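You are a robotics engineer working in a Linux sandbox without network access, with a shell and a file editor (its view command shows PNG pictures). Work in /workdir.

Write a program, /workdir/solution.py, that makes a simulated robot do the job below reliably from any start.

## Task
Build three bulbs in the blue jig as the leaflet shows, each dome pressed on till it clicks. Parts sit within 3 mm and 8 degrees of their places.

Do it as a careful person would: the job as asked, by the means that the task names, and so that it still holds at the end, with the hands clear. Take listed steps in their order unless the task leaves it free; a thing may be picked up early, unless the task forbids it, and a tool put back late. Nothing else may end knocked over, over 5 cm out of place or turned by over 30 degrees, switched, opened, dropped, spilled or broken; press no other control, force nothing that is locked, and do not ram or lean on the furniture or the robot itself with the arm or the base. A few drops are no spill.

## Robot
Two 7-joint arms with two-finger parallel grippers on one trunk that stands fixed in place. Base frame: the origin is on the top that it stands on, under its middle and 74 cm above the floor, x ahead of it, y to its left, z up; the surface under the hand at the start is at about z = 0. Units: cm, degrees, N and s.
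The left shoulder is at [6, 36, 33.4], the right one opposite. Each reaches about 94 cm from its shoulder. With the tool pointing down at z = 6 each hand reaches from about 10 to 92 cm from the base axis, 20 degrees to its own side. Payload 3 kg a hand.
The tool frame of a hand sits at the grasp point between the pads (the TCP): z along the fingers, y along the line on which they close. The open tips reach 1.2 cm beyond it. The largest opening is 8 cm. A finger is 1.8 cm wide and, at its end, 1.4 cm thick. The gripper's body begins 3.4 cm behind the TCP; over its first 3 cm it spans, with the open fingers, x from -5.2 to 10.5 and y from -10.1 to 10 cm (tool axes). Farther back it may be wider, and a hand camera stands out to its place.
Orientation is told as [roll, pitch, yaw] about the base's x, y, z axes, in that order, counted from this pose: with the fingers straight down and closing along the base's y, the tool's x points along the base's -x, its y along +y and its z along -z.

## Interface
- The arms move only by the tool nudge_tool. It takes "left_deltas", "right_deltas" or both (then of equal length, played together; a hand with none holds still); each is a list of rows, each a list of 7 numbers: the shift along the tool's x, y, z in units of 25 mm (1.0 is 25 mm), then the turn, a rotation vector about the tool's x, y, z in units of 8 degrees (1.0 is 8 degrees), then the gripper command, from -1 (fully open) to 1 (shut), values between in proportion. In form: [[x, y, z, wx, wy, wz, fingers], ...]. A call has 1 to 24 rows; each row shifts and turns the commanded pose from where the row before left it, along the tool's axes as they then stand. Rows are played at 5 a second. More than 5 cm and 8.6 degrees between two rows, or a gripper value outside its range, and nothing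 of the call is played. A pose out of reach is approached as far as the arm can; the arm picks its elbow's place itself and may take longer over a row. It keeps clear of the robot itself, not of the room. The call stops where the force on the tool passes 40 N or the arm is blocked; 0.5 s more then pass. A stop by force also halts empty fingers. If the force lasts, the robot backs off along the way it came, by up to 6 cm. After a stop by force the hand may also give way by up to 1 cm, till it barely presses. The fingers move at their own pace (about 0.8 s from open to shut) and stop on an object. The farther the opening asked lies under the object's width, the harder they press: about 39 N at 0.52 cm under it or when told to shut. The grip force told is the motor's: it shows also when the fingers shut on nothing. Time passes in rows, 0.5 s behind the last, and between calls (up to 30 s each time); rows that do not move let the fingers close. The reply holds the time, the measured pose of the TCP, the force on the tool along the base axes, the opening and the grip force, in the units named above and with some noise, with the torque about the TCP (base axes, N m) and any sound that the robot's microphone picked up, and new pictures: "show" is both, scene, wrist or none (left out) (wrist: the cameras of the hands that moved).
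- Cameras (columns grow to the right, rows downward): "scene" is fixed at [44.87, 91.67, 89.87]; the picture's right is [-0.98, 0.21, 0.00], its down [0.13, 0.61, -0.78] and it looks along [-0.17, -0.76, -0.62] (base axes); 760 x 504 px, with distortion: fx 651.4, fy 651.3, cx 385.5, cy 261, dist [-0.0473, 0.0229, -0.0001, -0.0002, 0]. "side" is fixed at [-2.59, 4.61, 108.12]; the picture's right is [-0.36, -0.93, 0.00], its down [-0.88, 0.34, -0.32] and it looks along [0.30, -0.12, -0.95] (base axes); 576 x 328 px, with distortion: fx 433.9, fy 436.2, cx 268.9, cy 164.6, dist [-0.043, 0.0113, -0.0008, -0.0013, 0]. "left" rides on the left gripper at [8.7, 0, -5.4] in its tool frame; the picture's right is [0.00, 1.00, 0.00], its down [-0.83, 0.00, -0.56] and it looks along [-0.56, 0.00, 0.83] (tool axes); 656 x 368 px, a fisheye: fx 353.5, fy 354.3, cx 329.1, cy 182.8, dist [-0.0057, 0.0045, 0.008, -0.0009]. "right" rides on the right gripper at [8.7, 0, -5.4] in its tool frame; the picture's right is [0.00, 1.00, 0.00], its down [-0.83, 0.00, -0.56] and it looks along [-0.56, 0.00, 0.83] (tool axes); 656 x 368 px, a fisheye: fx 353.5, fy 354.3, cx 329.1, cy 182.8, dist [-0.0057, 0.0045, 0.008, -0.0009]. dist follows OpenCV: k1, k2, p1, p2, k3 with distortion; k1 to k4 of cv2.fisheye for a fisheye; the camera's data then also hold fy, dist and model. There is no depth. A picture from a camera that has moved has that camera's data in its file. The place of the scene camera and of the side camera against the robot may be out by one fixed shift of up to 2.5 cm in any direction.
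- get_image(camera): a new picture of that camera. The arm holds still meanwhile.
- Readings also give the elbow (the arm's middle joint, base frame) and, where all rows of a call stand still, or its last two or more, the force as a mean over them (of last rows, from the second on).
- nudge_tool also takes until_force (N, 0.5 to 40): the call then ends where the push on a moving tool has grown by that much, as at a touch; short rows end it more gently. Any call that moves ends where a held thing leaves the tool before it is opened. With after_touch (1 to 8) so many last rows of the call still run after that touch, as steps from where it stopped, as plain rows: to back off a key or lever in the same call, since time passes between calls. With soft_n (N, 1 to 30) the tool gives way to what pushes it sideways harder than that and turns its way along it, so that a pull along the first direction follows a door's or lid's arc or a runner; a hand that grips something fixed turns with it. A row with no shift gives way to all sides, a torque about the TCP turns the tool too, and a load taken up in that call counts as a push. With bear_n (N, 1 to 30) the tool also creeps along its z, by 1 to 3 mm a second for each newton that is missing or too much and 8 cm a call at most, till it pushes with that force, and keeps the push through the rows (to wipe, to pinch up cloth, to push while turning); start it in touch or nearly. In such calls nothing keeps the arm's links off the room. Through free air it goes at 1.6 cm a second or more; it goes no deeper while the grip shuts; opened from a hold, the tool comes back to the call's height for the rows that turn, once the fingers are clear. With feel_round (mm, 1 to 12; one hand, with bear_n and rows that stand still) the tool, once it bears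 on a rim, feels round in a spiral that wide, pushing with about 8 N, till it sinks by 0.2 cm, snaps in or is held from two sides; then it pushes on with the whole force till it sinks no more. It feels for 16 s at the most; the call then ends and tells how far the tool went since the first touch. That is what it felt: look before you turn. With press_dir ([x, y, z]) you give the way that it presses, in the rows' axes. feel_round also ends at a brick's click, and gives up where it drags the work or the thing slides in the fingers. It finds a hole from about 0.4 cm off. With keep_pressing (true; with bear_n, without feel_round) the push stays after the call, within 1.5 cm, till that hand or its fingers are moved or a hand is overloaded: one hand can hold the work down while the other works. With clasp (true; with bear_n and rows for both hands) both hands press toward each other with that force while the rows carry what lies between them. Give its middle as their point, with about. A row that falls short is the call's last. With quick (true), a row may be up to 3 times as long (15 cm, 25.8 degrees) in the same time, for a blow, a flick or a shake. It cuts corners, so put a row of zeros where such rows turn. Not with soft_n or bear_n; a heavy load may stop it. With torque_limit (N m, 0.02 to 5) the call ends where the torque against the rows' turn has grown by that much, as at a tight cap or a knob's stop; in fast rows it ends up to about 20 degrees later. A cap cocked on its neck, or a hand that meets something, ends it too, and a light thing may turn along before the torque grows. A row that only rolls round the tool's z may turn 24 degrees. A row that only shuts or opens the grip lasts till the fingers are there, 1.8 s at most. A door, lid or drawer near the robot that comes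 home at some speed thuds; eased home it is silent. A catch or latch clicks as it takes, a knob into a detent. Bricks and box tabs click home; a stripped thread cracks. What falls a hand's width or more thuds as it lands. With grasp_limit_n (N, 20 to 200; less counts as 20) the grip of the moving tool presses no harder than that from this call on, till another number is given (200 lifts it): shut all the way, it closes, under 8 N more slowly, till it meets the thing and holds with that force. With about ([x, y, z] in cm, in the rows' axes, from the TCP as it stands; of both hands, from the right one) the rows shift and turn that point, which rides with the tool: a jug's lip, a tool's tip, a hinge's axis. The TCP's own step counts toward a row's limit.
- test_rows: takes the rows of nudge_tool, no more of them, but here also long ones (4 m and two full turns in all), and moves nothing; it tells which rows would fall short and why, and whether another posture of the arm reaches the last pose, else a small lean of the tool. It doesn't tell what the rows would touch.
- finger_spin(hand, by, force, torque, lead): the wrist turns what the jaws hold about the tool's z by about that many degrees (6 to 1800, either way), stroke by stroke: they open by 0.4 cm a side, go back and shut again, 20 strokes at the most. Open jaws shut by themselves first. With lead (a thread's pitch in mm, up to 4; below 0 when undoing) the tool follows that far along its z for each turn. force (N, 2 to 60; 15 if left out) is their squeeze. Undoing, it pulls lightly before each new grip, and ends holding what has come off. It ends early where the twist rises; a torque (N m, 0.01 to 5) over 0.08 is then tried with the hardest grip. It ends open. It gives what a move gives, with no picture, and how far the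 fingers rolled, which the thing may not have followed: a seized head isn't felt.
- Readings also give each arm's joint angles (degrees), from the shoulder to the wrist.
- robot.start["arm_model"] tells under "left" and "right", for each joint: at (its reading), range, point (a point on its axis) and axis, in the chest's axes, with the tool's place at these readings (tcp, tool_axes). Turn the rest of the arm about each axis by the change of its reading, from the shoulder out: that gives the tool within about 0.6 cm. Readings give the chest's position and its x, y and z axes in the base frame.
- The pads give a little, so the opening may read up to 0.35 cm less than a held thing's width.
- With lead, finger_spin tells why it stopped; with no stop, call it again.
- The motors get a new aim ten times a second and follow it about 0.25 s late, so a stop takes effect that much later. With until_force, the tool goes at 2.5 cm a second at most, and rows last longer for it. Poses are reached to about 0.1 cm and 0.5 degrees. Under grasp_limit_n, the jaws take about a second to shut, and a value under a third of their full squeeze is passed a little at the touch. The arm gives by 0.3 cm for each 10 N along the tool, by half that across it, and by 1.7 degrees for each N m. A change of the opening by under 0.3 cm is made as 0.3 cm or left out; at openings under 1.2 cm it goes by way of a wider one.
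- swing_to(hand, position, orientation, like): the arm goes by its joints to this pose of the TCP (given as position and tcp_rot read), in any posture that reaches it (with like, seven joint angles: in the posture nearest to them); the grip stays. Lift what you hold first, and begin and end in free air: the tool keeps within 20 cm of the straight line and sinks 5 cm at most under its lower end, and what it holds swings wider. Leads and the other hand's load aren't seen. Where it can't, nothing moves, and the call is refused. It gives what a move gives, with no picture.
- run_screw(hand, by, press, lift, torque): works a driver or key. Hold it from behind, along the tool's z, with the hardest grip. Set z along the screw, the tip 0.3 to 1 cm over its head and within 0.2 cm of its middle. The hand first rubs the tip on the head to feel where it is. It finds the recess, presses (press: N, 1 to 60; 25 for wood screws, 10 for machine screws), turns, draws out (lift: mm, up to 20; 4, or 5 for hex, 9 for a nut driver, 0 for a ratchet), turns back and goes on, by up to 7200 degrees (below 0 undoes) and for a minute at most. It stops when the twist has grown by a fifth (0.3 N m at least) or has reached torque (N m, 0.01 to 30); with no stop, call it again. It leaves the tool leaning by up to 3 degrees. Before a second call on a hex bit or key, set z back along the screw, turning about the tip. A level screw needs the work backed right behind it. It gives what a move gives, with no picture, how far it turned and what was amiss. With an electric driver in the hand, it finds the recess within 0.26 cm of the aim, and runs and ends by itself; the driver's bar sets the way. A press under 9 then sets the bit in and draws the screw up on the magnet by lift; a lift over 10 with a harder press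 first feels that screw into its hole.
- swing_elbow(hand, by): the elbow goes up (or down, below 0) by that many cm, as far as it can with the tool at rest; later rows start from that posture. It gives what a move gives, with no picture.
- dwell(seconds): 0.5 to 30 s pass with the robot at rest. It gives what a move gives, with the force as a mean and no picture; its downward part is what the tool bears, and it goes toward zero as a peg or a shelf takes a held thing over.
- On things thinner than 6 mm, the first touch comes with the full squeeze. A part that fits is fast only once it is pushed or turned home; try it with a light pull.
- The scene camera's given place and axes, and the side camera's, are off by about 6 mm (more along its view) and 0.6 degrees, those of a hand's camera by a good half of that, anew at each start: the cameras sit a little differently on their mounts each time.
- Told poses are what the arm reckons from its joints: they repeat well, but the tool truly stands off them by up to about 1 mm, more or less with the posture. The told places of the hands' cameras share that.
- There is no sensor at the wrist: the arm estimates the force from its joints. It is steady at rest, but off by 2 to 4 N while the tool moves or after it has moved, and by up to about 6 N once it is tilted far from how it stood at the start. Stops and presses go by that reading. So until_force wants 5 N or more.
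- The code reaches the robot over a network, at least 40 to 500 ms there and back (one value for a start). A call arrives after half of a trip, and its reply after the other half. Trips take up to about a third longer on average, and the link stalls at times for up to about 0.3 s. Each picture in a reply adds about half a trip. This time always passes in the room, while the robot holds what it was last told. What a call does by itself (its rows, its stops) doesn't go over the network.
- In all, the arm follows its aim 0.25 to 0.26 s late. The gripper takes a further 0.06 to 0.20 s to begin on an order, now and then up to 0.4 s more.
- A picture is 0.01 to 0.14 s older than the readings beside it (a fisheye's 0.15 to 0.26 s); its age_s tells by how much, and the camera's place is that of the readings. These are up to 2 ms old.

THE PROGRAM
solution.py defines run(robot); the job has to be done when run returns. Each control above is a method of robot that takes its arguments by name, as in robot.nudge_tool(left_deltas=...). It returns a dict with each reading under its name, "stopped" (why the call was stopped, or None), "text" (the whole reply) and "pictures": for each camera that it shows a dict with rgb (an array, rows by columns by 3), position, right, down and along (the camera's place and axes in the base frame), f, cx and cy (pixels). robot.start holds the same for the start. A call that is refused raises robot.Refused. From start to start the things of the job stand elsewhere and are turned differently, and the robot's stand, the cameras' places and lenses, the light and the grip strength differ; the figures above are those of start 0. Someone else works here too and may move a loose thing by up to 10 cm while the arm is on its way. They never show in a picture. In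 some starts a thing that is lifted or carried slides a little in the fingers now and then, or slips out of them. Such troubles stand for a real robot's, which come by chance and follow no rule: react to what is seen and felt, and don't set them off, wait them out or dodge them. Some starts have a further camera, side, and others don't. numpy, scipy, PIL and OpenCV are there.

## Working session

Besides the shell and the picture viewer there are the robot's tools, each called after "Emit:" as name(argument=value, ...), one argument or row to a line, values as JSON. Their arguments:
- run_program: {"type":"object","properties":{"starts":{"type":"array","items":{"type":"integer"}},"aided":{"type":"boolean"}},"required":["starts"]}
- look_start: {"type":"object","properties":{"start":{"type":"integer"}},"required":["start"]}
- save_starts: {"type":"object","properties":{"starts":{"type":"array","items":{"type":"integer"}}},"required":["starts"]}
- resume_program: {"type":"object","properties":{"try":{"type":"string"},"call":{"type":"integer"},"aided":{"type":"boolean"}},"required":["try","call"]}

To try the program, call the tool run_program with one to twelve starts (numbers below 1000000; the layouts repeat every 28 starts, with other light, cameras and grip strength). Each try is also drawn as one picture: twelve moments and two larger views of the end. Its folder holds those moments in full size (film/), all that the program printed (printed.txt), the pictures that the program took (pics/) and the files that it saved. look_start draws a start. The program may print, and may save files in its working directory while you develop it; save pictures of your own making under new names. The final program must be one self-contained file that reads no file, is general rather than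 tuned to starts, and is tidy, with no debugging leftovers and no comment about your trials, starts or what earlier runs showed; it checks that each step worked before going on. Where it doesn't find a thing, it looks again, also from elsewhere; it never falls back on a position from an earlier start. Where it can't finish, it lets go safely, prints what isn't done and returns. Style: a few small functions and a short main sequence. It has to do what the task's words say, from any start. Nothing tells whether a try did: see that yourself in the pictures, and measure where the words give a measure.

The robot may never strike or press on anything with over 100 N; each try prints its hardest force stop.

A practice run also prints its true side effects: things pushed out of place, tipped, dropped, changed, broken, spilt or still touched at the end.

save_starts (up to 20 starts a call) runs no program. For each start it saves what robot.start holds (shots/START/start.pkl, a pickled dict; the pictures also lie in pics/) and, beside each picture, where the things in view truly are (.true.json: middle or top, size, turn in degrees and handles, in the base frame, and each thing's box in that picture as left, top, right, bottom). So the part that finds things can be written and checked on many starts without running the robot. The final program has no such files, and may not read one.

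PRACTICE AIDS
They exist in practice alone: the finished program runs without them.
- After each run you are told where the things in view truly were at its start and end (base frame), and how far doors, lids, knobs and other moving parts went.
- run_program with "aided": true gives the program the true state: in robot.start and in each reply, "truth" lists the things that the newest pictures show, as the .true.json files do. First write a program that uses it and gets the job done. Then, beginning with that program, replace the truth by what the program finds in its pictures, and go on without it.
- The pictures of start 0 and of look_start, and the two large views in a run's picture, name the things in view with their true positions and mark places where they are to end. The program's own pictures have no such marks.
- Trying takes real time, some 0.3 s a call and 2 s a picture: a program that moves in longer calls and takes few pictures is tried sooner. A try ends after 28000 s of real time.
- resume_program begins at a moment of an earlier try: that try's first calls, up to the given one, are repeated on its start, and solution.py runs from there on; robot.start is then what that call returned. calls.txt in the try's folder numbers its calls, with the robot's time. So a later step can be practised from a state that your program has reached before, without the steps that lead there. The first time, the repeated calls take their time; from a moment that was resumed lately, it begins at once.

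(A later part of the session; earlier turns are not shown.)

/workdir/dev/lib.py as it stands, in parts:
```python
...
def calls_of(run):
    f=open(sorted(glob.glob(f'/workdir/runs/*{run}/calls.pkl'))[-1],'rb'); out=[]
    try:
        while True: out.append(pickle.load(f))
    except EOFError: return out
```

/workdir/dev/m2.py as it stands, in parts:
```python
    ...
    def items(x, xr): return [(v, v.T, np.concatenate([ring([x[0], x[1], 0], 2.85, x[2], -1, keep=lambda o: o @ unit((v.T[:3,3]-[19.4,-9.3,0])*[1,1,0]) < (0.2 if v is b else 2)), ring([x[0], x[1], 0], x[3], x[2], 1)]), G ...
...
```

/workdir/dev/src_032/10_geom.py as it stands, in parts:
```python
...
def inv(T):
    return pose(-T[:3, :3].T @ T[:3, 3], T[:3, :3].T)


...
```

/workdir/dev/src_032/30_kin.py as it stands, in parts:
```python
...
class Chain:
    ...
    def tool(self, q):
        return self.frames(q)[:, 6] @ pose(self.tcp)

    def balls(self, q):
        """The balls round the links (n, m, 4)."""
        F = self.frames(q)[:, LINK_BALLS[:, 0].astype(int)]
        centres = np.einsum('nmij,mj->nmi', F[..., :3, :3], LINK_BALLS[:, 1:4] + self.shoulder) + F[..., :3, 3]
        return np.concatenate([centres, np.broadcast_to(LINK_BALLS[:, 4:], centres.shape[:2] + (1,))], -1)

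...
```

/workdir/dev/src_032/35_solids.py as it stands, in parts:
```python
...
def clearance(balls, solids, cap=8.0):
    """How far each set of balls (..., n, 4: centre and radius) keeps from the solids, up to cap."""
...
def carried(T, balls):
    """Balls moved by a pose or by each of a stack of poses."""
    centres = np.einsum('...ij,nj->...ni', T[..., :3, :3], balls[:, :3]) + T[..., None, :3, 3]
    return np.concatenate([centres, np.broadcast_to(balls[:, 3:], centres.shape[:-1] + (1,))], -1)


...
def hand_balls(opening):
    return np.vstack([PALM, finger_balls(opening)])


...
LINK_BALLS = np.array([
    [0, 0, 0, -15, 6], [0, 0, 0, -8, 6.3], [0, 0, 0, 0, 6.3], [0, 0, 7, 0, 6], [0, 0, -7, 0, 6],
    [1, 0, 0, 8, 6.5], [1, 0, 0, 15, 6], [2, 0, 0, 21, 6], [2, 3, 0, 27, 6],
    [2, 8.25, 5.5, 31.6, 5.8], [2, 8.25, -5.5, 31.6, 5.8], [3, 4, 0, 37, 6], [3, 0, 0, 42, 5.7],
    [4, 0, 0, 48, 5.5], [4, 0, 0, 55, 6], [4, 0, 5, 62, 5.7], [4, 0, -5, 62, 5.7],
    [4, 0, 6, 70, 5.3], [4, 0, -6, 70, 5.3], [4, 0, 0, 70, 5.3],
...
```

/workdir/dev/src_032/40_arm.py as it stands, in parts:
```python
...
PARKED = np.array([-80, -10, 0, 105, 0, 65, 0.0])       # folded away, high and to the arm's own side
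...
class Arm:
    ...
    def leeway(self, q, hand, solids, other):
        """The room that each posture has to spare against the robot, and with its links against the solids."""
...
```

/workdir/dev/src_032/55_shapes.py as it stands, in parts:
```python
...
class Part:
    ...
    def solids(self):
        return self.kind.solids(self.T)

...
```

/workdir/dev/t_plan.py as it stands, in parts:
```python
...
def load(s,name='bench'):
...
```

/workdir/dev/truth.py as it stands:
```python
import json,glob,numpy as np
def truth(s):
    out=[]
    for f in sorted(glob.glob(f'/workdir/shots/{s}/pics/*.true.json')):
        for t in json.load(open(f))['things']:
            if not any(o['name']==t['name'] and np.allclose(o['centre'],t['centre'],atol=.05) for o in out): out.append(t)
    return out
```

```bash
cd /workdir; ls runs | grep 032; d=$(ls -d runs/032*204); grep -n "STUCK\|REFUSED\|NO ROUTE\|40" $d/log.txt | head -20; sed -n 122,140p $d/trace.txt | cut -c1-220
```

```text
032_start194
032_start195
032_start197
032_start198
032_start199
032_start200
032_start202
032_start203
032_start204
032_start205
032_start206
032_start207
23:  70  135.3    ! ght ha e on the tool passed its limit at 40 N (  [ 43.87 -19.43  20.16] w 8.0 
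28:  90  186.4  REFUSED swing_to right from T[ 27.61 -49.78  17.31][ 10.5  -9.1 -85.2] [ -47.3   -9.9   -0.3  157.3 -157.4  -26.9 -161.7] to [ 32.37 -80.99   8.78] [-53.05  24.85  -3.72 122.41 -14.06  47.28 -30.74] other [-76.1 -10.1  -3.6 105.1  -0.6  64.8   0.3] w 1.09
29:  90  186.4  REFUSED swing_to right from T[ 27.61 -49.78  17.31][ 10.5  -9.1 -85.2] [ -47.3   -9.9   -0.3  157.3 -157.4  -26.9 -161.7] to [ 41.86 -74.15  17.5 ] [-50.17   7.48  -2.01 139.85 -85.73  10.19 -96.22] other [-76.1 -10.1  -3.6 105.1  -0.6  64.8   0.3] w 1.09
30:  91  188.6  REFUSED swing_to right from T[ 39.72 -60.47  17.8 ][  27.9  -29.1 -152.8] [ -47.4   -1.    -2.1  148.  -123.7   -8.5 -126.5] to [ 41.86 -74.15  17.5 ] [-50.17   7.48  -2.01 139.85 -85.73  10.19 -96.22] other [-76.  -10.1  -3.6 105.1  -0.6  64.8   0.3] w 1.09
40: 115  235.5  REFUSED swing_to right from T[ 19.24 -59.22  17.3 ][  10.7  -11.5 -123.8] [ -66.8   -7.9   -7.7  155.  -158.9  -27.1 -148.4] to [ 16.32 -87.07   8.78] [-71.91  25.5   -4.36 121.    -9.64  49.48 -23.82] other [-75.9 -10.1  -3.7 105.1  -0.7  64.8   0.4] w 0.82
41: 115  235.5  REFUSED swing_to right from T[ 19.24 -59.22  17.3 ][  10.7  -11.5 -123.8] [ -66.8   -7.9   -7.7  155.  -158.9  -27.1 -148.4] to [ 23.74 -86.53  17.55] [-69.36   8.8   -6.03 138.   -84.27  11.19 -86.11] other [-75.9 -10.1  -3.7 105.1  -0.7  64.8   0.4] w 0.82
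42: 116  237.6  REFUSED swing_to right from T[ 26.34 -73.83  17.79][-25.1  34.8 160.6] [ -65.6    0.6   -8.9  145.8 -125.    -7.9 -113.2] to [ 23.74 -86.53  17.55] [-69.36   8.8   -6.03 138.   -84.27  11.19 -86.11] other [-75.9 -10.1  -3.7 105.1  -0.7  64.8   0.4] w 0.82
50: 137  283.6    REFUSED swing_to left from T[35.78  6.08 46.29][  0.1  -0.1 -24.7] [ 45.9 -25.   -0.6 125.   -0.4  79.9  20.7] to [ 13.49 -26.74  11.59] [ 28.46  45.32  51.58 126.66   1.14  -1.58 -61.14] other [-84.7 -10.    4.2 105.    0.9  64.9  -0.7] w 3.9
51: 138  285.6    REFUSED swing_to left from T[ 31.74 -14.9   22.21][ -6.8  -4.1 -81.7] [ 37.2  10.2  25.5 125.8   0.1  39.3 -19.8] to [ 13.49 -26.74  11.59] [ 28.46  45.32  51.58 126.66   1.14  -1.58 -61.14] other [-84.7 -10.    4.2 105.    0.9  64.9  -0.7] w 3.9
52: 139  287.0    REFUSED swing_to left from T[ 22.85 -21.68  13.6 ][ -22.5   -9.  -104.9] [ 33.   27.7  38.4 126.1   0.8  19.2 -40.7] to [ 13.49 -26.74  11.59] [ 28.46  45.32  51.58 126.66   1.14  -1.58 -61.14] other [-84.6 -10.    4.2 105.    0.9  64.9  -0.6] w 3.9
53: 140  288.3    REFUSED swing_to left from T[ 17.94 -24.44  11.68][ -32.3  -14.6 -112.8] [ 30.6  36.7  45.  126.1  -0.3   9.2 -50. ] to [ 13.49 -26.74  11.59] [ 28.46  45.32  51.58 126.66   1.14  -1.58 -61.14] other [-84.6 -10.    4.2 105.    0.9  64.9  -0.6] w 3.9
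54: 140  288.3    STUCK the left arm finds no way
55: 140  288.3  recover  
72: 176  357.1  REFUSED swing_to right from T[ 42.78 -41.96  10.17][ 0.1 -0.1 -4. ] [ -9.3   1.    0.2 161.1   0.5  17.8  -5.6] to [ 34.15 -31.24  19.32] [-119.42   19.61  133.64  153.99  158.    -27.   -118.19] other [-76.3  -9.9  -3.4 104.8  -0.5  65.3   0.2] w 5.64
73: 177  360.6  REFUSED swing_to right from T[ 44.78 -41.12  10.78][  8.  -18.2 -17.1] [-63.5  10.3  66.1 157.2  81.1  -4.7 -63.8] to [ 34.15 -31.24  19.32] [-119.42   19.61  133.64  153.99  158.    -27.   -118.19] other [-76.3  -9.9  -3.4 104.8  -0.5  65.3   0.2] w 5.64
88: 204  402.8  REFUSED swing_to right from T[ 44.33 -21.52  14.11][  0.2  -0.1 -33. ] [ 18.5  -1.7   2.2 154.7   0.3  26.9  53.4] to [ 36.4  -53.67  20.45] [  -0.49   -4.82  -41.58  143.46 -158.    -27.    113.  ] other [-76.2  -9.9  -3.5 104.8  -0.6  65.3   0.3] w 5.68
89: 205  405.6  REFUSED swing_to right from T[ 54.66 -36.16  22.09][ -0.7 -33.8 -14.9] [ -3.7  -3.2  -6.9 149.6 -75.5  -0.7  80.2] to [ 36.4  -53.67  20.45] [  -0.49   -4.82  -41.58  143.46 -158.    -27.    113.  ] other [-76.2  -9.9  -3.5 104.8  -0.6  65.3   0.3] w 5.68
108: 240  463.6    ! row 11 : F by as mu  [ 29.21 -42.97   7.67] w 5.67 foot 1.14
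118: 259  495.8  REFUSED swing_to right from T[ 46.62 -82.55  29.48][  14.3  -51.5 -101. ] [-81.3   8.6  41.1 127.7  77.3  -2.4 -13.5] to [ 29.19 -42.94  13.4 ] [-101.17   10.02   91.83  154.4   158.01  -27.66  -80.78] other [-76.   -9.9  -3.7 104.8  -0.6  65.3   0.3] w 0.79
124: 269  508.2    pic 40 r T[ 29.19 -42.98  13.38][  0.   0. -89.]
 122  245.6 set_down r nudge n1 g0.00  T[ 16.31 -87.06   8.8 ][  6.9  17.  -44.3] w0.82 F [-1.  1.  2.]   
 123  247.7 set_down r nudge n4 g0.00 until=8 T[ 16.36 -87.05   5.12][  6.9  17.  -44.4] w0.82 F [-1.  0.  1.]   
 124  249.9 set_down r nudge n8 g0.00 until=6 T[ 16.36 -87.02   3.58][  6.9  17.  -44.4] w0.82 F [-0. -0. -0.]  stopped in row 8 ( 
 125  251.1 set_down r nudge n1 g3.38 grasp=25 T[ 16.36 -87.01   3.57][  6.9  17.  -44.4] w3.43 F [-0. -0. -1.]   
 126  252.6 set_down r nudge n4 g3.38  T[ 16.34 -87.02   8.8 ][  6.9  17.  -44.3] w3.43 F [-0.  1. -1.]   
 127  258.5 inspect r swing off0 T[ 16.39 -87.01  12.83][  6.8  17.1 -44.4] w3.43 F [-1. -1.  0.] [-71.  21.  -5. 121.  -9.  54. -25.]  
 128  261.5 inspect r swing off2 T[ 42.01 -59.98  25.13][-12.3  47.3 -18.6] w3.43 F [-3.  3. -1.] [-64.  17.  43. 115. -28. 100.  10.]  
 129  264.6 inspect r swing off2 T[ 17.63 -22.03  16.15][-20.5  43.4  47.6] w3.43 F [-2.  3. -3.] [-57.  56.  96. 160. -38.  94.  41.]  
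 130  265.7 inspect r swing off3 T[ 17.59 -22.05  12.15][-20.6  43.4  47.5] w3.43 F [-2.  2. -1.] [-52.  54.  87. 160. -44.  89.  42.]  
 131  266.9 inspect r dwell  T[ 17.58 -22.05  12.16][-20.6  43.2  47.6] w3.43 F [-2.  2. -1.]   
 132  266.9 inspect r get_i  T[ 17.58 -22.05  12.16][-20.6  43.2  47.6] w3.43 F [-2.  2. -1.]   
 133  273.5 pick l nudge n1 g3.94 grasp=25 T[15.88 92.08 54.4 ][ 13.9 -16.8  79. ] w3.90 F [-1.  1. -1.]   
 134  276.1 pick r swing off1 T[ 42.87 -59.94  42.64][-23.8  33.1 -42.3] w3.43 F [-0.  4. -0.] [-65.  -2.  43. 107. -22. 107.  21.]  
 135  278.1 pick r swing off5 T[ 15.86 -92.15  54.4 ][-13.6 -16.9 -79.2] w3.43 F [-0. -0. -1.] [-85. -10.   4. 105.   1.  65.  -1.]  
 136  280.2 pick l swing off1 T[35.88 65.76 46.25][ 0.1  0.1 65.1] w3.90 F [ 0.  0. -0.] [-44. -25.  -1. 125.  -0.  80.  20.]  
 137  283.6 pick l swing off1 T[35.78  6.08 46.29][  0.1  -0.1 -24.7] w3.90 F [-1.  2. -1.] [ 46. -25.  -1. 125.  -0.  80.  21.]  
 138  285.6 pick l swing off0 T[ 31.74 -14.9   22.21][ -6.8  -4.1 -81.7] w3.90 F [-2. -1.  2.] [ 37.  10.  26. 126.   0.  39. -20.]  
 139  287.0 pick l swing off0 T[ 22.85 -21.68  13.6 ][ -22.5   -9.  -104.9] w3.90 F [-0. -2.  0.] [ 33.  28.  38. 126.   1.  19. -41.]  
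 140  288.3 pick l swing off1 T[ 17.94 -24.44  11.68][ -32.3  -14.6 -112.8] w3.90 F [1. 0. 1.] [ 31.  37.  45. 126.  -0.   9. -50.]  
```

```bash
cd /workdir; cat src/55_shapes.py | sed -n 1,147p; cat dev/lib.py | head -60; cat dev/askew.py
```

```text
# ---------------------------------------------------------------- what the things look like

PITCH = 8.8             # between the jig's sockets
JIG_TOP, TRAY_TOP = 1.15, 0.6
TRAY_HALF = np.array([11.4, 7.15])

BODY_PROFILE = np.array([(0, 2.4), (1.18, 2.4), (2.85, 5.7), (2.85, 6.8), (0, 6.8)])
PLATE_PROFILE = np.array([(0, 0), (2.53, 0), (2.53, 0.15), (0, 0.15)])
KNOB_PROFILE = np.array([(0, 0.15), (0.6, 0.15), (0.6, 1.4), (0, 1.4)])
DOME_PROFILE = np.array([(0, 0), (2.55, 0)] + [(2.95 * np.cos(a), 1.15 + 2.95 * np.sin(a))
                                               for a in np.radians(np.linspace(-12, 90, 18))])


def body_edges(eye):
    outline = lathe_outline(BODY_PROFILE, eye)
    if eye[2] < -5:     # the cap stands before it
        return outline[np.min([passes(outline, eye, z) for z in (0, 1.2, 2.3)], 0) > 1.3]
    return np.concatenate([outline, hoop(2.68, 6.8, 1, eye, 36)]) if eye[2] > 9.5 else outline


def plate_edges(eye):
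    disc = lathe_outline(PLATE_PROFILE, eye)
    if eye[2] < 0:
        return disc
    return np.concatenate([disc[passes(disc, eye, 1.4) > 0.7], lathe_outline(KNOB_PROFILE, eye, 24) * [[1], [-1]]])


def dome_edges(eye):
    return lathe_outline(DOME_PROFILE, eye)


def jig_outline(eye):
    """The long sides of the jig's plate, and its ends beside the clamps; blue counts as bright."""
    edges = []
    for side in (1, -1):
        z = JIG_TOP if eye[1] * side < 2.97 else 0.0
        edges.append(line([-12.45, side * 2.97, z], [12.45, side * 2.97, z], -side * Y, eye, 40))
        z = JIG_TOP if eye[0] * side < 12.45 else 0.0
        edges += [line([side * 12.45, y * 1.5, z], [side * 12.45, y * 2.9, z], -side * X, eye, 4) for y in (1, -1)]
    edges = np.concatenate(edges)
    return edges[np.min([passes(edges, eye, z, i * PITCH * X) for i in (-1, 0, 1) for z in (2, 3.1)], 0) > 2]


def jig_rings(eye):
    """The near outer and the far inner edges of the sockets' lit tops."""
    edges = []
    for centre in np.outer([-1, 0, 1], PITCH * X):
        out = circle(1.0, 0.0, 40)
        toward, unslotted = out @ unit((eye - centre) * [1, 1, 0]), np.abs(out[:, 1]) > 0.4
        edges += [hoop(1.8, 3.1, -1, eye, 40, centre)[unslotted & (toward > 0.3)],
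                  hoop(1.13, 2.88, 1, eye, 40, centre)[unslotted & (toward < -0.3)]]
    return np.concatenate(edges)


def tray_edges(eye):
    """The outline of the dark tray."""
    edges = []
    for out, along in ((X, Y), (-X, Y), (Y, X), (-Y, X)):
        far, half = np.abs([out[:2], along[:2]]) @ TRAY_HALF
        middle = far * out + TRAY_TOP * (eye @ out < far) * Z
        edges.append(line(middle - half * along, middle + half * along, out, eye, 30))
    return np.concatenate(edges)


def driver_blocks(eye):
    """The driver's convex pieces from back to front, each with how green and how yellow it is."""
    board = [(grid([-0.8, 0.8], [-0.45, -0.29], [0, 3]), (1, 0))]
    coil = [(grid([-0.73, 0.73], [-0.29, 0.45], [0.1, 1.2]), (0, 1))]
    caps = [(np.vstack([circle(0.37, z, 12) + [x, 0.08, 0] for z in (1.7, 2.95)]), (0.3, 0)) for x in (-0.4, 0.4)]
    pieces = coil + caps if eye[2] > 1.5 else caps + coil
    return board + pieces if eye[1] > -0.29 else pieces + board


class Kind:
    """A kind of part. Its frame has its origin in the middle of its foot and z up along its axis."""

    def __init__(self, name, edges, middle, height, width, grip, seat, solids, balls, rests):
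        self.name, self.edges, self.solids, self.balls = name, edges, solids, np.vstack(balls)
        self.middle, self.height = middle * Z, height
        self.width = width          # between the fingers
        self.grip = grip            # how far above its foot the fingertips end
        self.seat = seat            # how far above the top its foot is in a finished bulb
        self.rests = rests          # the poses in which it can lie on a level top, each with the yaws that differ


def lying(axis, angle, pivot, height, roll=0):
    """A part's pose when it is tipped over about the point at pivot on its axis, which comes to lie at height."""
    return pose(height * Z, turn(axis, angle) @ turn(Z, roll)) @ pose(-pivot * Z)


BODY = Kind('body', body_edges, 5.0, 6.8, 5.7, 5.15, 1.2,
            lambda T: [drum(T, 1.4, (0, 2.8)), drum(T, 2.1, (2.8, 4.2)), drum(T, 2.85, (4.2, 6.8))],
            [[0, 0, 1.2, 1.2], [0, 0, 3.4, 1.6], balls_of(circle(1.9, 5.85, 10), 0.95)],
            [(pose(), [0]), (lying(Y, 72.5, 5.0, 2.5), range(0, 360, 20)), (lying(Y, 180, 6.8, 0), [0])])
DRIVER = Kind('driver', None, 1.5, 3.0, 0.9, 2.5, 4.0,
              lambda T: [box(T, (-0.8, 0.8), (-0.45, 0.45), (0, 3))],
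              [balls_of(grid([-0.4, 0.4], [0], [0.45, 1.5, 2.55]), 0.45)],
              [(T, range(0, 360, 15)) for T in [pose()] + [lying(Y, 90, 1.5, height, roll) for roll, height in (
                  (0, 0.8), (90, 0.45), (180, 0.8), (270, 0.45))]])
PLATE = Kind('plate', plate_edges, 0.15, 1.4, 1.2, 0.4, 7.1,
             lambda T: [drum(T, 2.55, (0, 0.15)), drum(T, 0.6, (0, 1.4))],
             [balls_of(circle(2.2, 0.35, 16), 0.35), [0, 0, 0.7, 0.7]],
             [(pose(), [0])])
DOME = Kind('dome', dome_edges, 1.15, 4.1, 5.9, 0.5, 7.35,
            lambda T: [drum(T, 2.95, (0, 2.7)), drum(T, 2.5, (2.7, 4.1))],
            [balls_of(circle(1.8, 1.15, 10), 1.15), [0, 0, 2.1, 2.0]],
            [(pose(), [0])])
KINDS = [BODY, DRIVER, PLATE, DOME]


class Part:
    def __init__(self, kind, T, match=1.0, distance=0.0):
        self.kind, self.T = kind, T
        self.match, self.distance = match, distance     # how well it fitted its picture, and from how far
        self.inspected = False                          # whether it has been seen from nearby, its turn included
        self.moved = False                              # whether the robot has set it down where it is
        self.missed = []                                # arms and tool poses with which it wasn't picked up

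    def update(self, new):
        """Takes over a new sighting. A round part that has kept its place has also kept its turn."""
        tipped = abs(tilt_of(new.T) - tilt_of(self.T)) > 20
        if self.kind is not new.kind or tipped or np.linalg.norm(new.middle - self.middle) > 0.8:
            self.inspected = False
        elif self.upright and self.kind is not DRIVER:
            new.T = pose(new.T[:3, 3], self.T[:3, :3])
        self.kind, self.T, self.match, self.distance = new.kind, new.T, new.match, new.distance

    @property
    def middle(self):
        return apply(self.T, self.kind.middle)

    @property
    def upright(self):
        return tilt_of(self.T) < 20

    @property
    def on_head(self):
        return tilt_of(self.T) > 135

    @property
    def solids(self):
        return self.kind.solids(self.T)

    @property
    def hull(self):
        balls = carried(self.T, self.kind.balls)
        return (balls[:, None, :3] + balls[:, None, 3:] * unit(grid(*[[-1, 0, 1]] * 3))).reshape(-1, 3)
import pickle, time, glob, json, sys, os
for _f in sorted(glob.glob('/workdir/src/*.py')): exec(compile(open(_f).read(), _f, 'exec'))
np.set_printoptions(precision=2, suppress=True, linewidth=200)
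def loadview(f, off=None):
    d = pickle.load(open(f, 'rb')); v = View(d['pic'], tool=pose(d['p'], d['R'])); v.d = d
    if off is not None: v.T = v.told @ twist(off)
    return v
def draw(view, pts, centre=None, size=200, s=4, gain=1.0, col=None):
    im = np.clip(view.rgb[:, :, ::-1] * gain, 0, 255).astype(np.uint8)
    px = [view.project(p) if p.shape[-1] == 3 else p for p in pts]
    c = np.concatenate([p.reshape(-1, 2) for p in px]).mean(0) if centre is None else view.project(centre)
    w, h = (size, size) if np.isscalar(size) else size
    o = np.round(c - [w / 2, h / 2])
    M = np.array([[s, 0, -o[0] * s], [0, s, -o[1] * s]], float)
    im = cv2.warpAffine(im, M, (int(w * s), int(h * s)), flags=cv2.INTER_CUBIC)
    cols = [(0, 0, 255), (0, 255, 0), (255, 255, 0), (255, 0, 255), (0, 255, 255), (255, 128, 0)]
    for i, p in enumerate(px):
        for q in p.reshape(-1, 2): cv2.circle(im, tuple(int(a) for a in np.round((q - o) * s * 4)), 4, cols[i % 6], -1, cv2.LINE_AA, 2)
    return im[::-1, ::-1].copy()
def sheet(ims, cols, out='/workdir/dev/m1.png'):
    h = max(i.shape[0] for i in ims); w = max(i.shape[1] for i in ims)
    ims = [cv2.copyMakeBorder(i, 0, h - i.shape[0], 0, w - i.shape[1], 0) for i in ims]
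    while len(ims) % cols: ims.append(ims[0] * 0)
    cv2.imwrite(out, np.vstack([np.hstack(ims[i:i + cols]) for i in range(0, len(ims), cols)]))
def mkview(d, off=None):
    v = View(d['pic']); v.tool = pose(d['p'], d['R']); v.d = d
    if off is not None: v.T = v.told @ twist(off)
    if 'w' in d: hide_fingers(v, v.tool, d['w'])
    return v
def loadview(f, off=None): return mkview(pickle.load(open(f, 'rb')), off)
def show_edges(v, shape, T, size=260, s=2.5, gain=1.0, centre=None):
    e = shape(apply(inv(T), v.eye)); P = apply(T, e[:, 0]); ok = v.shows(v.project(P))
    return draw(v, [P[~ok], P[ok]], size=size, s=s, gain=gain, centre=centre)
def things(d):
    tr=d.get('truth') or []
    return tr['things'] if isinstance(tr,dict) else tr
def runview(run, n, mount=True):
    d = pickle.load(open(sorted(glob.glob(f'/workdir/runs/*{run}/v{n:03d}.pkl'))[-1], 'rb')); v = mkview(d)
    if mount: v.T = v.told @ d['mount']
    return v
def calls_of(run):
    f=open(sorted(glob.glob(f'/workdir/runs/*{run}/calls.pkl'))[-1],'rb'); out=[]
    try:
        while True: out.append(pickle.load(f))
    except EOFError: return out
import glob,re,sys
for d in sorted(glob.glob(f'/workdir/runs/{sys.argv[1]}_start*')):
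    out=''
    for l in open(d+'/log.txt'):
        if 'STAGE' in l:
            if out: print(out)
            out=d[-3:]+' '+re.sub(r'\s+',' ',l.split('STAGE')[1]).strip()[2:-6]+']'
        elif 'INBODY' in l:
            m=re.search(r'axis \[([^\]]*)\] m([\d.]+) TRUE \[([^\]]*)\] (\S+) (\S+) \[[\d.]+, ([\d.]+)',l)
            if not m: out+=' | ?'+l.split('INBODY')[1][:60].strip(); continue
            ax=[float(x) for x in m[1].split()]; p=[float(x) for x in m[3].split()]
            out+=' | est%+.0f,%+.0f m%s true%+.0f,%+.0f t%s y%.0f top%s'%(ax[0]*57,ax[1]*57,m[2][2:],p[0]*10,p[1]*10,m[4],float(m[5]),m[6])
        elif 'touch' in l: out+=' T%.2f'%float(l.split()[-1])
        elif out and ('STUCK' in l): out+=' STUCK'
    print(out)
```

```bash
cd /workdir; d=$(ls -d runs/032*204); sed -n 1,27p $d/log.txt | cut -c1-200; sed -n 62,76p $d/trace.txt | cut -c1-220; cat > /tmp/q.py <<'EOF'
exec(open('/workdir/dev/lib.py').read())
cs=calls_of('032_start204')
for i in (68,69,70):
    c,a,r=cs[i]; print(i+1,c,{k:np.round(v,1) if k!='hand' and k!='camera' else v for k,v in a.items()}); print('   ',r.get('stopped'), r.get('right_joint angles'), r.get('right_elbow'), r.get('right_ft_force'), r.get('left_joint angles'))
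EOF
python3 /tmp/q.py
```

```text
   5   11.6  find_jig  
   9   17.1    pic 1 r T[ 33.57 -17.77  45.78][-10.3  33.   32.7]
  12   21.2    pic 2 r T[ 32.49 -44.89  32.82][  5.5  34.  -17.8]
  12   21.2  calibrate left  [-90 0 90]
  19   35.2    pic 3 l T[ 29.86 -38.53  12.67][-16.7  35.  138.2]
  24   44.9    pic 4 l T[ 30.61 -36.73  19.04][-17.3  24.4 -20.1]
  30   56.7    pic 5 l T[ 28.91 -37.14  12.01][-30.4  37.4 103.6]
  30   56.7    fit_mount = [T[-0.13  0.34 -0.29][-0.1 -0.4  0. ] T[ 29.11 -42.95   0.03][  0.    0.  -90.3] 0.91] 
  30   56.7  calibrate right  [-90 0 90]
  38   73.2    pic 6 r T[ 29.34 -48.64  12.1 ][  30.6   37.6 -104.3]
  42   78.4    pic 7 r T[ 30.41 -46.86  19.82][ 14.1  26.4 -13.5]
  48   91.0    pic 8 r T[ 29.56 -43.28  13.6 ][-12.    5.1 132.9]
  48   91.0    fit_mount = [T[0.09 0.49 0.33][-0.3 -0.1 -0.1] T[ 29.19 -42.94   0.01][ -0.   -0.  -89.9] 0.99] 
  53  100.7  pic 9 r T[ 19.06 -83.08  32.75][ 22.1  29.4 -71.8]
  56  104.7  pic 10 r T[ 42.39 -82.35  32.78][ 15.4  31.6 -50.3]
  59  109.4  pic 11 r T[ 44.12 -43.9   32.82][  3.5  34.4 -11.2]
  62  113.0  pic 12 r T[ 21.6  -45.14  32.76][  8.8  33.4 -29. ]
  65  117.2  pic 13 r T[19.57  0.95 32.76][-20.8  29.7  67.8]
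  68  120.8  pic 14 r T[43.11 -0.06 32.76][-13.   32.3  42.8]
  68  120.8  search   [body driver plate dome] [ 29.19 -42.94   0.  ] 36
  68  120.8  ===== body [3, 3, 3, 3]
  68  120.8  inspect   <plate [ 21.45 -44.18   0.  ] yaw0 tilt0.0 m1.00 d42>
  70  135.3    ! ght ha e on the tool passed its limit at 40 N (  [ 43.87 -19.43  20.16] w 8.0 
  77  151.1    pic 15 l T[ 26.43 -39.91  10.73][-16.6  43.9  38.6]
  77  151.1  pick  <plan right <plate [ 21.44 -44.18  -0.01] yaw0 tilt0.0 m1.00 d21> cost15.6 sockNone goal[ 32.19 -80.94   0.  ] g[ 12.  15. -74.]>
  85  175.7    pic 16 r T[ 21.52 -44.36  10.31][ 11.8  15.4 -74.2]
  85  175.7    REFIT plate True moved [ 0.1   0.02 -0.02] err [ 0.04  0.03 -0.03] tilt 0.0/0 yaw 0/109.0
  62  113.0  r get_i  T[ 21.6  -45.14  32.76][  8.8  33.4 -29. ] w8.00 F [-1.  3. -1.]   
  63  116.0  r swing off1 T[19.52  0.98 32.76][-20.8  29.7  67.9] w8.00 F [-1.  1. -2.] [ 13.  -8.  55. 122.   4.  96.  -5.]  
  64  117.2  r dwell  T[19.57  0.95 32.76][-20.8  29.7  67.8] w8.00 F [-1.  1. -2.]   
  65  117.2  r get_i  T[19.57  0.95 32.76][-20.8  29.7  67.8] w8.00 F [-1.  1. -2.]   
  66  119.7  r swing off1 T[43.12 -0.06 32.76][-13.   32.3  42.7] w8.00 F [-4.  2. -1.] [ 38.  17.   7.  94.  -1. 103.   1.]  
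  67  120.8  r dwell  T[43.11 -0.06 32.76][-13.   32.3  42.8] w8.00 F [-4.  3. -1.]   
  68  120.8  r get_i  T[43.11 -0.06 32.76][-13.   32.3  42.8] w8.00 F [-4.  3. -1.]   
  69  133.3 inspect r swing off4 T[46.49 -6.63 44.74][18.  46.3 46.4] w8.00 F [-3.  5. -2.] [ 55.  22. -36.  77.  29. 131. -25.]  
  70  135.3 inspect r swing off51 T[ 43.87 -19.43  20.16][21.2 61.1 18. ] w8.00 F [-4.  5. -1.] [ 64.  43. -59. 108.  38. 120. -35.] stopped (right han 
  71  137.9 inspect r swing off0 T[ 44.17 -43.95  32.84][  3.5  34.1 -11.4] w8.00 F [-1.  1. -1.] [  4.  -5. -15. 123.  -1.  96.   1.]  
  72  141.2 inspect r swing off3 T[ 15.87 -92.12  54.43][-13.7 -16.6 -79.2] w8.00 F [-1. -1. -1.] [-77. -10.  -3. 105.  -0.  65.   0.]  
  73  143.1 inspect l swing off1 T[35.86 65.78 46.33][ 0.   0.  65.2] w8.00 F [-2. -1.  0.] [-44. -25.  -1. 125.  -0.  80.  20.]  
  74  146.5 inspect l swing off1 T[35.79  6.14 46.23][  0.    0.2 -24.9] w8.00 F [-3.  1.  2.] [ 46. -25.  -1. 125.  -0.  80.  20.]  
  75  150.0 inspect l swing off1 T[ 26.41 -39.91  10.72][-16.5  43.9  38.6] w8.00 F [ 1. -1. -1.] [34. 70. 52. 76. -3. 38. 98.]  
  76  151.1 inspect l dwell  T[ 26.43 -39.91  10.73][-16.6  43.9  38.6] w8.00 F [ 1. -1. -1.]   
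69 swing_to {'hand': 'right', 'position': array([46.5, -6.6, 44.8]), 'orientation': array([38.8, 31.1, 60.7]), 'like': array([ 57.6,  23.3, -40.2,  76.6,  29.8, 131.5, -25.8])}
    None [54.7, 22.5, -36.2, 76.8, 28.8, 130.9, -24.8] [20.5, -23.89, 60.1] [-3.4, 4.9, -2.3] [-75.6, -10.1, -3.9, 105.2, -0.9, 64.7, 0.7]
70 swing_to {'hand': 'right', 'position': array([ 25.1, -46.2,  15.9]), 'orientation': array([  0. ,  34.2, -27.9]), 'like': array([ 78.8,  79.8, -95.5, 158.7,  54.1, 103.7, -53.4])}
    stopped (right hand): the force on the tool passed its limit at 40 N (the readings are from after the stop); the commanded pose is now the measured one [63.5, 43.0, -58.6, 107.5, 37.9, 120.1, -35.4] [23.29, -16.99, 53.61] [-4.0, 5.0, -1.0] [-75.6, -10.1, -3.9, 105.2, -0.9, 64.7, 0.7]
71 swing_to {'hand': 'right', 'position': array([ 44.1, -44. ,  32.8]), 'orientation': array([  0.1,  34.5, -11.6]), 'like': array([  3.2,  -4.9, -14.6, 122.7,  -0.8,  96.5,   0.8])}
    None [3.5, -5.0, -14.9, 122.7, -0.9, 96.3, 1.0] [11.3, -37.79, 65.59] [-1.4, 1.2, -0.8] [-75.6, -10.1, -4.0, 105.2, -0.9, 64.7, 0.7]
```

```bash
cd /workdir; cat src/35_solids.py | sed -n 1,87p; cat dev/t_plan.py | head -30; d=$(ls -d runs/032*204); ls $d | head -30; ls $d/film
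```

```text
# ---------------------------------------------------------------- solids and clearance

def box(T, x, y, z):
    """A box in the frame T, from its spans along the axes."""
    spans = np.array([x, y, z], float)
    return inv(T @ pose(spans.mean(1))), (spans[:, 1] - spans[:, 0]) / 2


def drum(T, radius, z):
    """A cylinder round the z axis of the frame T."""
    return inv(T @ pose([0, 0, np.mean(z)])), np.array([radius, (z[1] - z[0]) / 2])


def clearance(balls, solids, cap=8.0):
    """How far each set of balls (..., n, 4: centre and radius) keeps from the solids, up to cap."""
    least = np.full(balls.shape[:-1], cap)
    centres = balls[..., :3].reshape(-1, 3)
    low, high = centres.min(0), centres.max(0)
    for to_solid, half in solids:
        middle = inv(to_solid)[:3, 3]
        if np.linalg.norm(middle - np.clip(middle, low, high)) > np.linalg.norm(half) + cap + 7:
            continue
        p = np.abs(apply(to_solid, balls[..., :3]))
        if len(half) == 2:
            p = np.stack([np.hypot(p[..., 0], p[..., 1]), p[..., 2]], -1)
        p -= half
        depth = np.linalg.norm(np.maximum(p, 0), axis=-1) + np.minimum(p.max(-1), 0)
        least = np.minimum(least, depth - balls[..., 3])
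    return least.min(-1)


def balls_of(points, radius):
    return np.hstack([points, np.full((len(points), 1), radius)])


def carried(T, balls):
    """Balls moved by a pose or by each of a stack of poses."""
    centres = np.einsum('...ij,nj->...ni', T[..., :3, :3], balls[:, :3]) + T[..., None, :3, 3]
    return np.concatenate([centres, np.broadcast_to(balls[:, 3:], centres.shape[:-1] + (1,))], -1)


PALM = np.vstack([
    balls_of(grid([-1.3, 1.3], np.linspace(-9.5, 9.5, 11), [-4.1]), 0.75),
    balls_of(grid([0], np.linspace(-8.2, 8.2, 7), [-5.8, -8.6]), 2.25),
    balls_of(grid([-4.65], [-1.05, 1.05], [-4.85, -7.2]), 0.75),
    balls_of(grid([9.3], [-0.6, 0.6], [-5.4]), 0.85),
    balls_of(grid([10], [-0.6, 0.6], [-6.4]), 0.7),
    [[-3.8, 0, -6, 1.55], [8.9, 0, -6.3, 1.8], [6, 0, -8, 1.5], [0, 0, -10.5, 3.3], [0, 0, -14, 4.6]],
    balls_of(grid([0], [-6.5, 6.5], [-13]), 2.6)])


def finger_balls(opening):
    pad = balls_of(grid([-0.55, 0.55], opening / 2 + np.array([0.35, 1.05]), [0.85, -0.2]), 0.4)
    root = balls_of(grid([0], [opening / 2 + 1.4], [-1.4, -2.6]), 1.2)
    return np.vstack([pad, root, pad * [1, -1, 1, 1], root * [1, -1, 1, 1]])


def hand_balls(opening):
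    return np.vstack([PALM, finger_balls(opening)])


def lowest(balls):
    return (balls[..., 2] - balls[..., 3]).min(-1)


# Balls round the links of the stretched arm: link, place from the shoulder, radius.
LINK_BALLS = np.array([
    [0, 0, 0, -15, 6], [0, 0, 0, -8, 6.3], [0, 0, 0, 0, 6.3], [0, 0, 7, 0, 6], [0, 0, -7, 0, 6],
    [1, 0, 0, 8, 6.5], [1, 0, 0, 15, 6], [2, 0, 0, 21, 6], [2, 3, 0, 27, 6],
    [2, 8.25, 5.5, 31.6, 5.8], [2, 8.25, -5.5, 31.6, 5.8], [3, 4, 0, 37, 6], [3, 0, 0, 42, 5.7],
    [4, 0, 0, 48, 5.5], [4, 0, 0, 55, 6], [4, 0, 5, 62, 5.7], [4, 0, -5, 62, 5.7],
    [4, 0, 6, 70, 5.3], [4, 0, -6, 70, 5.3], [4, 0, 0, 70, 5.3],
    [5, -8.8, 0, 68, 4.8], [5, -8.8, 0, 73, 4.8]], float)


def apart(balls, others):
    """The least gap between each set of balls (n, a, 4) and the others (n or 1, b, 4)."""
    offsets = balls[:, :, None, :3] - others[:, None, :, :3]
    return (np.sqrt((offsets ** 2).sum(-1)) - balls[:, :, None, 3] - others[:, None, :, 3]).min((1, 2))


def level(height):
    return box(pose(), (-30, 120), (-200, 200), (-20, height))


MAST = [drum(pose(), 5.3, (0, 6)), box(pose(), (-12, 8.1), (-3.4, 3.4), (5, 11)),
        box(pose([0, 0, 10], turn(Y, -10)), (-7, 1), (-2.5, 2.5), (0, 110))]
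exec(open('/workdir/dev/lib.py').read()); exec(open('/workdir/dev/mock.py').read()); exec(open('/workdir/dev/truth.py').read())
KN={k.name:k for k in KINDS}
def load(s,name='bench'):
    f=sorted(glob.glob(f'/workdir/runs/*_start{s}/{name}.pkl'))[-1]
    d=pickle.load(open(f,'rb')); b=Bench()
    for k in 'jig tray fixed screens seen'.split(): setattr(b,k,d[k])
    b.origin=pose(b.jig[:3,3])
    b.parts=[Part(KN[n],T,m,dd) for n,T,m,dd in d['parts']]
    b.bulbs=[[Part(KN[n],T,m,dd) for n,T,m,dd in bu] for bu in d.get('bulbs',[[],[],[]])]
    if abs(b.fixed[4][1][0]-14.6)<.01: b.fixed[4:5]=[box(b.jig, (-12.5, 12.5), (-3, 3), (0, JIG_TOP)),*[drum(b.jig @ pose(x * X), 0.5, (0, 0.55)) for x in (-13.55, 13.55)]]
    b.fixed.append(box(b.jig, (-14.7, 14.7), (-1.15, 1.15), (0, 0.32)))
    m=Mock(s); reading=dict(m.start)
    arms=L,R=Arm(m,reading,'left'),Arm(m,reading,'right'); L.other,R.other=R,L
    for a in arms: a.park(Bench().solids()); a.calibrated=True
    return arms,b,d
def desc(p): return '%s c%.1f s%s lean%.0f'%(p.arm.name[0],p.cost,p.socket if p.socket is not None else p.goal[:2,3].round(),np.degrees(np.arccos(-(p.part.T@p.grasp.tool)[2,2])))
if __name__=='__main__':
  for s in map(int,sys.argv[1:]):
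    arms,b,d=load(s); out=[]; t0=time.process_time()
    for kind in KINDS:
      for _ in range(12):
        if not b.open_sockets(kind): break
        t=time.process_time()
        p=choose_plan(arms,b,kind); dt=time.process_time()-t; dt=' %.0fs'%dt if dt>8 else ''
        if p is None:
            part=b.loose(kind)[0]; out.append('FAIL %s%s%s socks%s'%(kind.name,part.middle[:2].round(),dt,b.open_sockets(kind))); b.parts.remove(part); k=b.open_sockets(kind)[0]; part.T=b.seat(kind,k); b.bulbs[k].append(part); continue
        lean=round(180-tilt_of(p.grasp.tool))
        out.append(p.part.kind.name[:2]+('' if p.socket is not None else '%s>%s'%(p.part.middle[:2].round(),p.goal[:2,3].round())).replace('.','').replace('  ',' ').replace('[ ','[')+p.arm.name[0].upper()+'%.0f'%p.cost+('/%d'%lean if lean else '')+dt)
        p.part.T=p.goal; p.part.moved=True
        if p.socket is not None: b.parts.remove(p.part); p.part.T=b.seat(kind,p.socket); b.bulbs[p.socket].append(p.part)
bench.pkl
calls.pkl
calls.txt
film
film.png
last.pkl
log.txt
pics
printed.txt
solution.py
trace.txt
v001.pkl
v002.pkl
v003.pkl
v004.pkl
v005.pkl
v006.pkl
v007.pkl
v008.pkl
v009.pkl
v010.pkl
v011.pkl
v012.pkl
v013.pkl
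v014.pkl
v015.pkl
v016.pkl
v017.pkl
v018.pkl
v019.pkl
00_0s.png
01_35s.png
02_67s.png
03_108s.png
04_168s.png
05_236s.png
06_297s.png
07_409s.png
08_560s.png
09_733s.png
10_813s.png
11_908s.png
```

```bash
cd /workdir; cat > /tmp/q.py <<'EOF'
__name__='x'
exec(open('/workdir/dev/t_plan.py').read())
arms,b,d=load(204); L,R=arms
a=np.array([54.7, 22.5, -36.2, 76.8, 28.8, 130.9, -24.8]); c=np.array([ 78.8,  79.8, -95.5, 158.7,  54.1, 103.7, -53.4])
S=b.solids()
for f in np.arange(0.3,0.72,0.04):
    q=(a+f*(c-a))[None]; T=R.chain.tool(q); hb=carried(T,hand_balls(8)); lk=R.chain.balls(q)
    ch=[clearance(hb,[s],30)[0] for s in S]; cl=[clearance(lk[:,7:],[s],30)[0] for s in S]
    print('%.2f'%f,T[0,:3,3],'hand %.1f (%d) links %.1f (%d)'%(min(ch),np.argmin(ch),min(cl),np.argmin(cl)),'leeway',R.leeway(q,hand_balls(8),S,PARKED), 'wrist',lk[0,-1,:3],lk[0,-3,:3])
for i,s in enumerate(S[:24]): print(i,inv(s[0])[:3,3],s[1])
EOF
python3 /tmp/q.py
```

```text
0.30 [ 44.98 -15.71  23.31] hand 7.0 (16) links 3.1 (0) leeway [1.09] wrist [ 60.82 -17.24  31.06] [ 59.68 -17.01  40.26]
0.34 [ 44.23 -17.52  21.28] hand 6.4 (16) links 2.1 (16) leeway [0.05] wrist [ 60.13 -19.54  28.8 ] [ 59.2  -18.81  38.  ]
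0.38 [ 43.39 -19.42  19.49] hand 6.0 (16) links 1.6 (16) leeway [-0.37] wrist [ 59.28 -21.93  26.86] [ 58.55 -20.71  36.03]
0.42 [ 42.48 -21.38  17.92] hand 5.9 (16) links 1.5 (16) leeway [-0.46] wrist [ 58.3  -24.39  25.25] [ 57.76 -22.67  34.35]
0.46 [ 41.5  -23.38  16.58] hand 6.0 (16) links 1.8 (16) leeway [-0.22] wrist [ 57.19 -26.88  23.98] [ 56.82 -24.67  32.97]
0.50 [ 40.45 -25.4   15.48] hand 6.2 (42) links 2.3 (16) leeway [0.34] wrist [ 55.96 -29.37  23.02] [ 55.75 -26.68  31.89]
0.54 [ 39.36 -27.42  14.59] hand 5.2 (39) links 3.2 (16) leeway [1.19] wrist [ 54.63 -31.83  22.38] [ 54.57 -28.67  31.1 ]
0.58 [ 38.23 -29.43  13.92] hand 4.6 (39) links 4.3 (16) leeway [2.32] wrist [ 53.21 -34.24  22.04] [ 53.27 -30.6   30.58]
0.62 [ 37.07 -31.4   13.45] hand 4.6 (39) links 5.7 (16) leeway [3.72] wrist [ 51.69 -36.55  21.99] [ 51.88 -32.47  30.32]
0.66 [ 35.87 -33.33  13.17] hand 5.2 (39) links 7.4 (16) leeway [5.35] wrist [ 50.09 -38.76  22.2 ] [ 50.4  -34.23  30.3 ]
0.70 [ 34.65 -35.19  13.07] hand 4.5 (39) links 9.2 (16) leeway [6.] wrist [ 48.42 -40.83  22.65] [ 48.83 -35.88  30.49]
0 [ 96.19 -42.94  75.  ] [ 23. 200.  75.]
1 [ 15.   0. 145.] [105. 200.  55.]
2 [0. 0. 3.] [5.3 3. ]
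3 [-1.95  0.    8.  ] [10.05  3.4   3.  ]
4 [-12.51   0.    63.64] [ 4.   2.5 55. ]
5 [  67.19 -174.94    6.5 ] [52.  68.   6.5]
6 [  83.69 -174.94   13.75] [35.5  68.   13.75]
7 [67.19 89.06  6.5 ] [52.  68.   6.5]
8 [83.69 89.06 13.75] [35.5  68.   13.75]
9 [ 29.19 -42.94   0.57] [12.5   3.    0.57]
10 [ 29.19 -42.94   0.16] [14.7   1.15  0.16]
11 [ 29.15 -29.39   0.28] [0.5  0.28]
12 [ 29.22 -56.49   0.28] [0.5  0.28]
13 [ 29.16 -34.14   1.55] [1.8  1.55]
14 [ 29.19 -42.94   1.55] [1.8  1.55]
15 [ 29.21 -51.74   1.55] [1.8  1.55]
16 [ 64.99 -41.19  10.93] [21.7   4.75 16.6 ]
17 [ 66.5  -41.15   5.  ] [21.7  7.5  5. ]
18 [ 28.94 -13.94   0.27] [11.5   7.25  0.3 ]
19 [24.93 -6.24  1.22] [1.9  1.25]
20 [33.63 -6.23  0.77] [1.2 0.9 0.8]
21 [ 24.94 -13.94   1.22] [1.9  1.25]
22 [ 33.64 -13.93   0.77] [1.2 0.9 0.8]
23 [ 24.95 -21.64   1.22] [1.9  1.25]
```

View /workdir/runs/032_start204/film/03_108s.png

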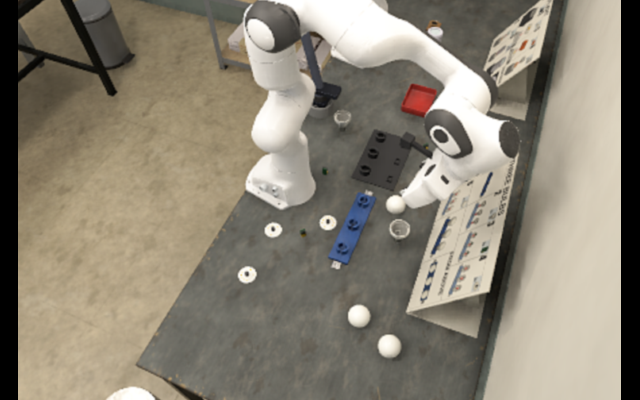

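```bash
cd /workdir; cat > /tmp/q.py <<'EOF'
__name__='x'
exec(open('/workdir/dev/t_plan.py').read())
arms,b,d=load(204); L,R=arms
a=np.array([54.7, 22.5, -36.2, 76.8, 28.8, 130.9, -24.8]); c=np.array([ 78.8,  79.8, -95.5, 158.7,  54.1, 103.7, -53.4])
S=b.solids()
for f in (0.37,0.42):
    q=(a+f*(c-a))[None]; T=R.chain.tool(q); lk=R.chain.balls(q)[0]
    for i in range(12,len(lk)): print(i,LINK_BALLS[i],lk[i],'%.1f'%clearance(lk[i:i+1],[S[16]],30), 'wall %.1f'%clearance(lk[i:i+1],[S[0]],30))
print(inv(S[16][0]))
EOF
python3 /tmp/q.py; grep -h "at 40 N" runs/0{22,23,24,26,29,32}_*/log.txt | cut -c1-140; grep -l "at 40 N" runs/0*/log.txt
```

```text
12 [ 3.   0.   0.  42.   5.7] [ 36.36 -14.19  52.21   5.7 ] 30.0 wall 30.0
13 [ 4.   0.   0.  48.   5.5] [ 41.15 -15.48  48.84   5.5 ] 30.0 wall 26.5
14 [ 4.  0.  0. 55.  6.] [ 46.75 -16.99  44.91   6.  ] 23.6 wall 20.4
15 [ 4.   0.   5.  62.   5.7] [ 53.3  -13.62  40.48   5.7 ] 16.7 wall 14.2
16 [ 4.   0.  -5.  62.   5.7] [ 51.37 -23.38  41.49   5.7 ] 18.1 wall 16.1
17 [ 4.   0.   6.  70.   5.3] [ 59.89 -14.37  35.89   5.3 ] 9.2 wall 8.0
18 [ 4.   0.  -6.  70.   5.3] [ 57.57 -26.08  37.1    5.3 ] 11.0 wall 10.3
19 [ 4.   0.   0.  70.   5.3] [ 58.73 -20.23  36.49   5.3 ] 9.6 wall 9.2
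20 [ 5.  -8.8  0.  68.   4.8] [ 64.   -22.    29.41   4.8 ] 1.7 wall 4.4
21 [ 5.  -8.8  0.  73.   4.8] [ 59.51 -21.33  27.32   4.8 ] 4.1 wall 8.9
12 [ 3.   0.   0.  42.   5.7] [ 36.51 -14.15  50.48   5.7 ] 30.0 wall 30.0
13 [ 4.   0.   0.  48.   5.5] [ 41.06 -15.97  47.02   5.5 ] 30.0 wall 26.6
14 [ 4.  0.  0. 55.  6.] [ 46.37 -18.1   42.99   6.  ] 22.7 wall 20.8
15 [ 4.   0.   5.  62.   5.7] [ 52.97 -15.48  38.13   5.7 ] 15.2 wall 14.5
16 [ 4.   0.  -5.  62.   5.7] [ 50.4  -25.    39.78   5.7 ] 18.0 wall 17.1
17 [ 4.   0.   6.  70.   5.3] [ 59.3  -16.96  33.36   5.3 ] 7.5 wall 8.6
18 [ 4.   0.  -6.  70.   5.3] [ 56.21 -28.39  35.34   5.3 ] 11.1 wall 11.7
19 [ 4.   0.   0.  70.   5.3] [ 57.76 -22.67  34.35   5.3 ] 9.2 wall 10.1
20 [ 5.  -8.8  0.  68.   4.8] [ 62.77 -25.24  27.32   4.8 ] 1.5 wall 5.6
21 [ 5.  -8.8  0.  73.   4.8] [ 58.3  -24.39  25.25   4.8 ] 3.9 wall 10.1
[[  0.03   0.81   0.59  64.99]
 [ -1.     0.02   0.02 -41.19]
 [  0.    -0.59   0.81  10.93]
 [  0.     0.     0.     1.  ]]
 196  361.4      ! ght ha e on the tool passed its limit at 40 N (  [ 61.16 -45.06  34.52] w 5.66 foot 29.89
 219  394.1  ! ght ha e on the tool passed its limit at 40 N (  [ 58.32 -60.13  23.68] w 5.68 foot 17.70
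 220  395.4    ! ght ha e on the tool passed its limit at 40 N (  [ 58.25 -60.1   23.56] w 5.68 foot 17.55
  70  135.3    ! ght ha e on the tool passed its limit at 40 N (  [ 43.87 -19.43  20.16] w 8.0 
runs/021_start97/log.txt
runs/026_start173/log.txt
runs/027_start176/log.txt
runs/032_start204/log.txt
```

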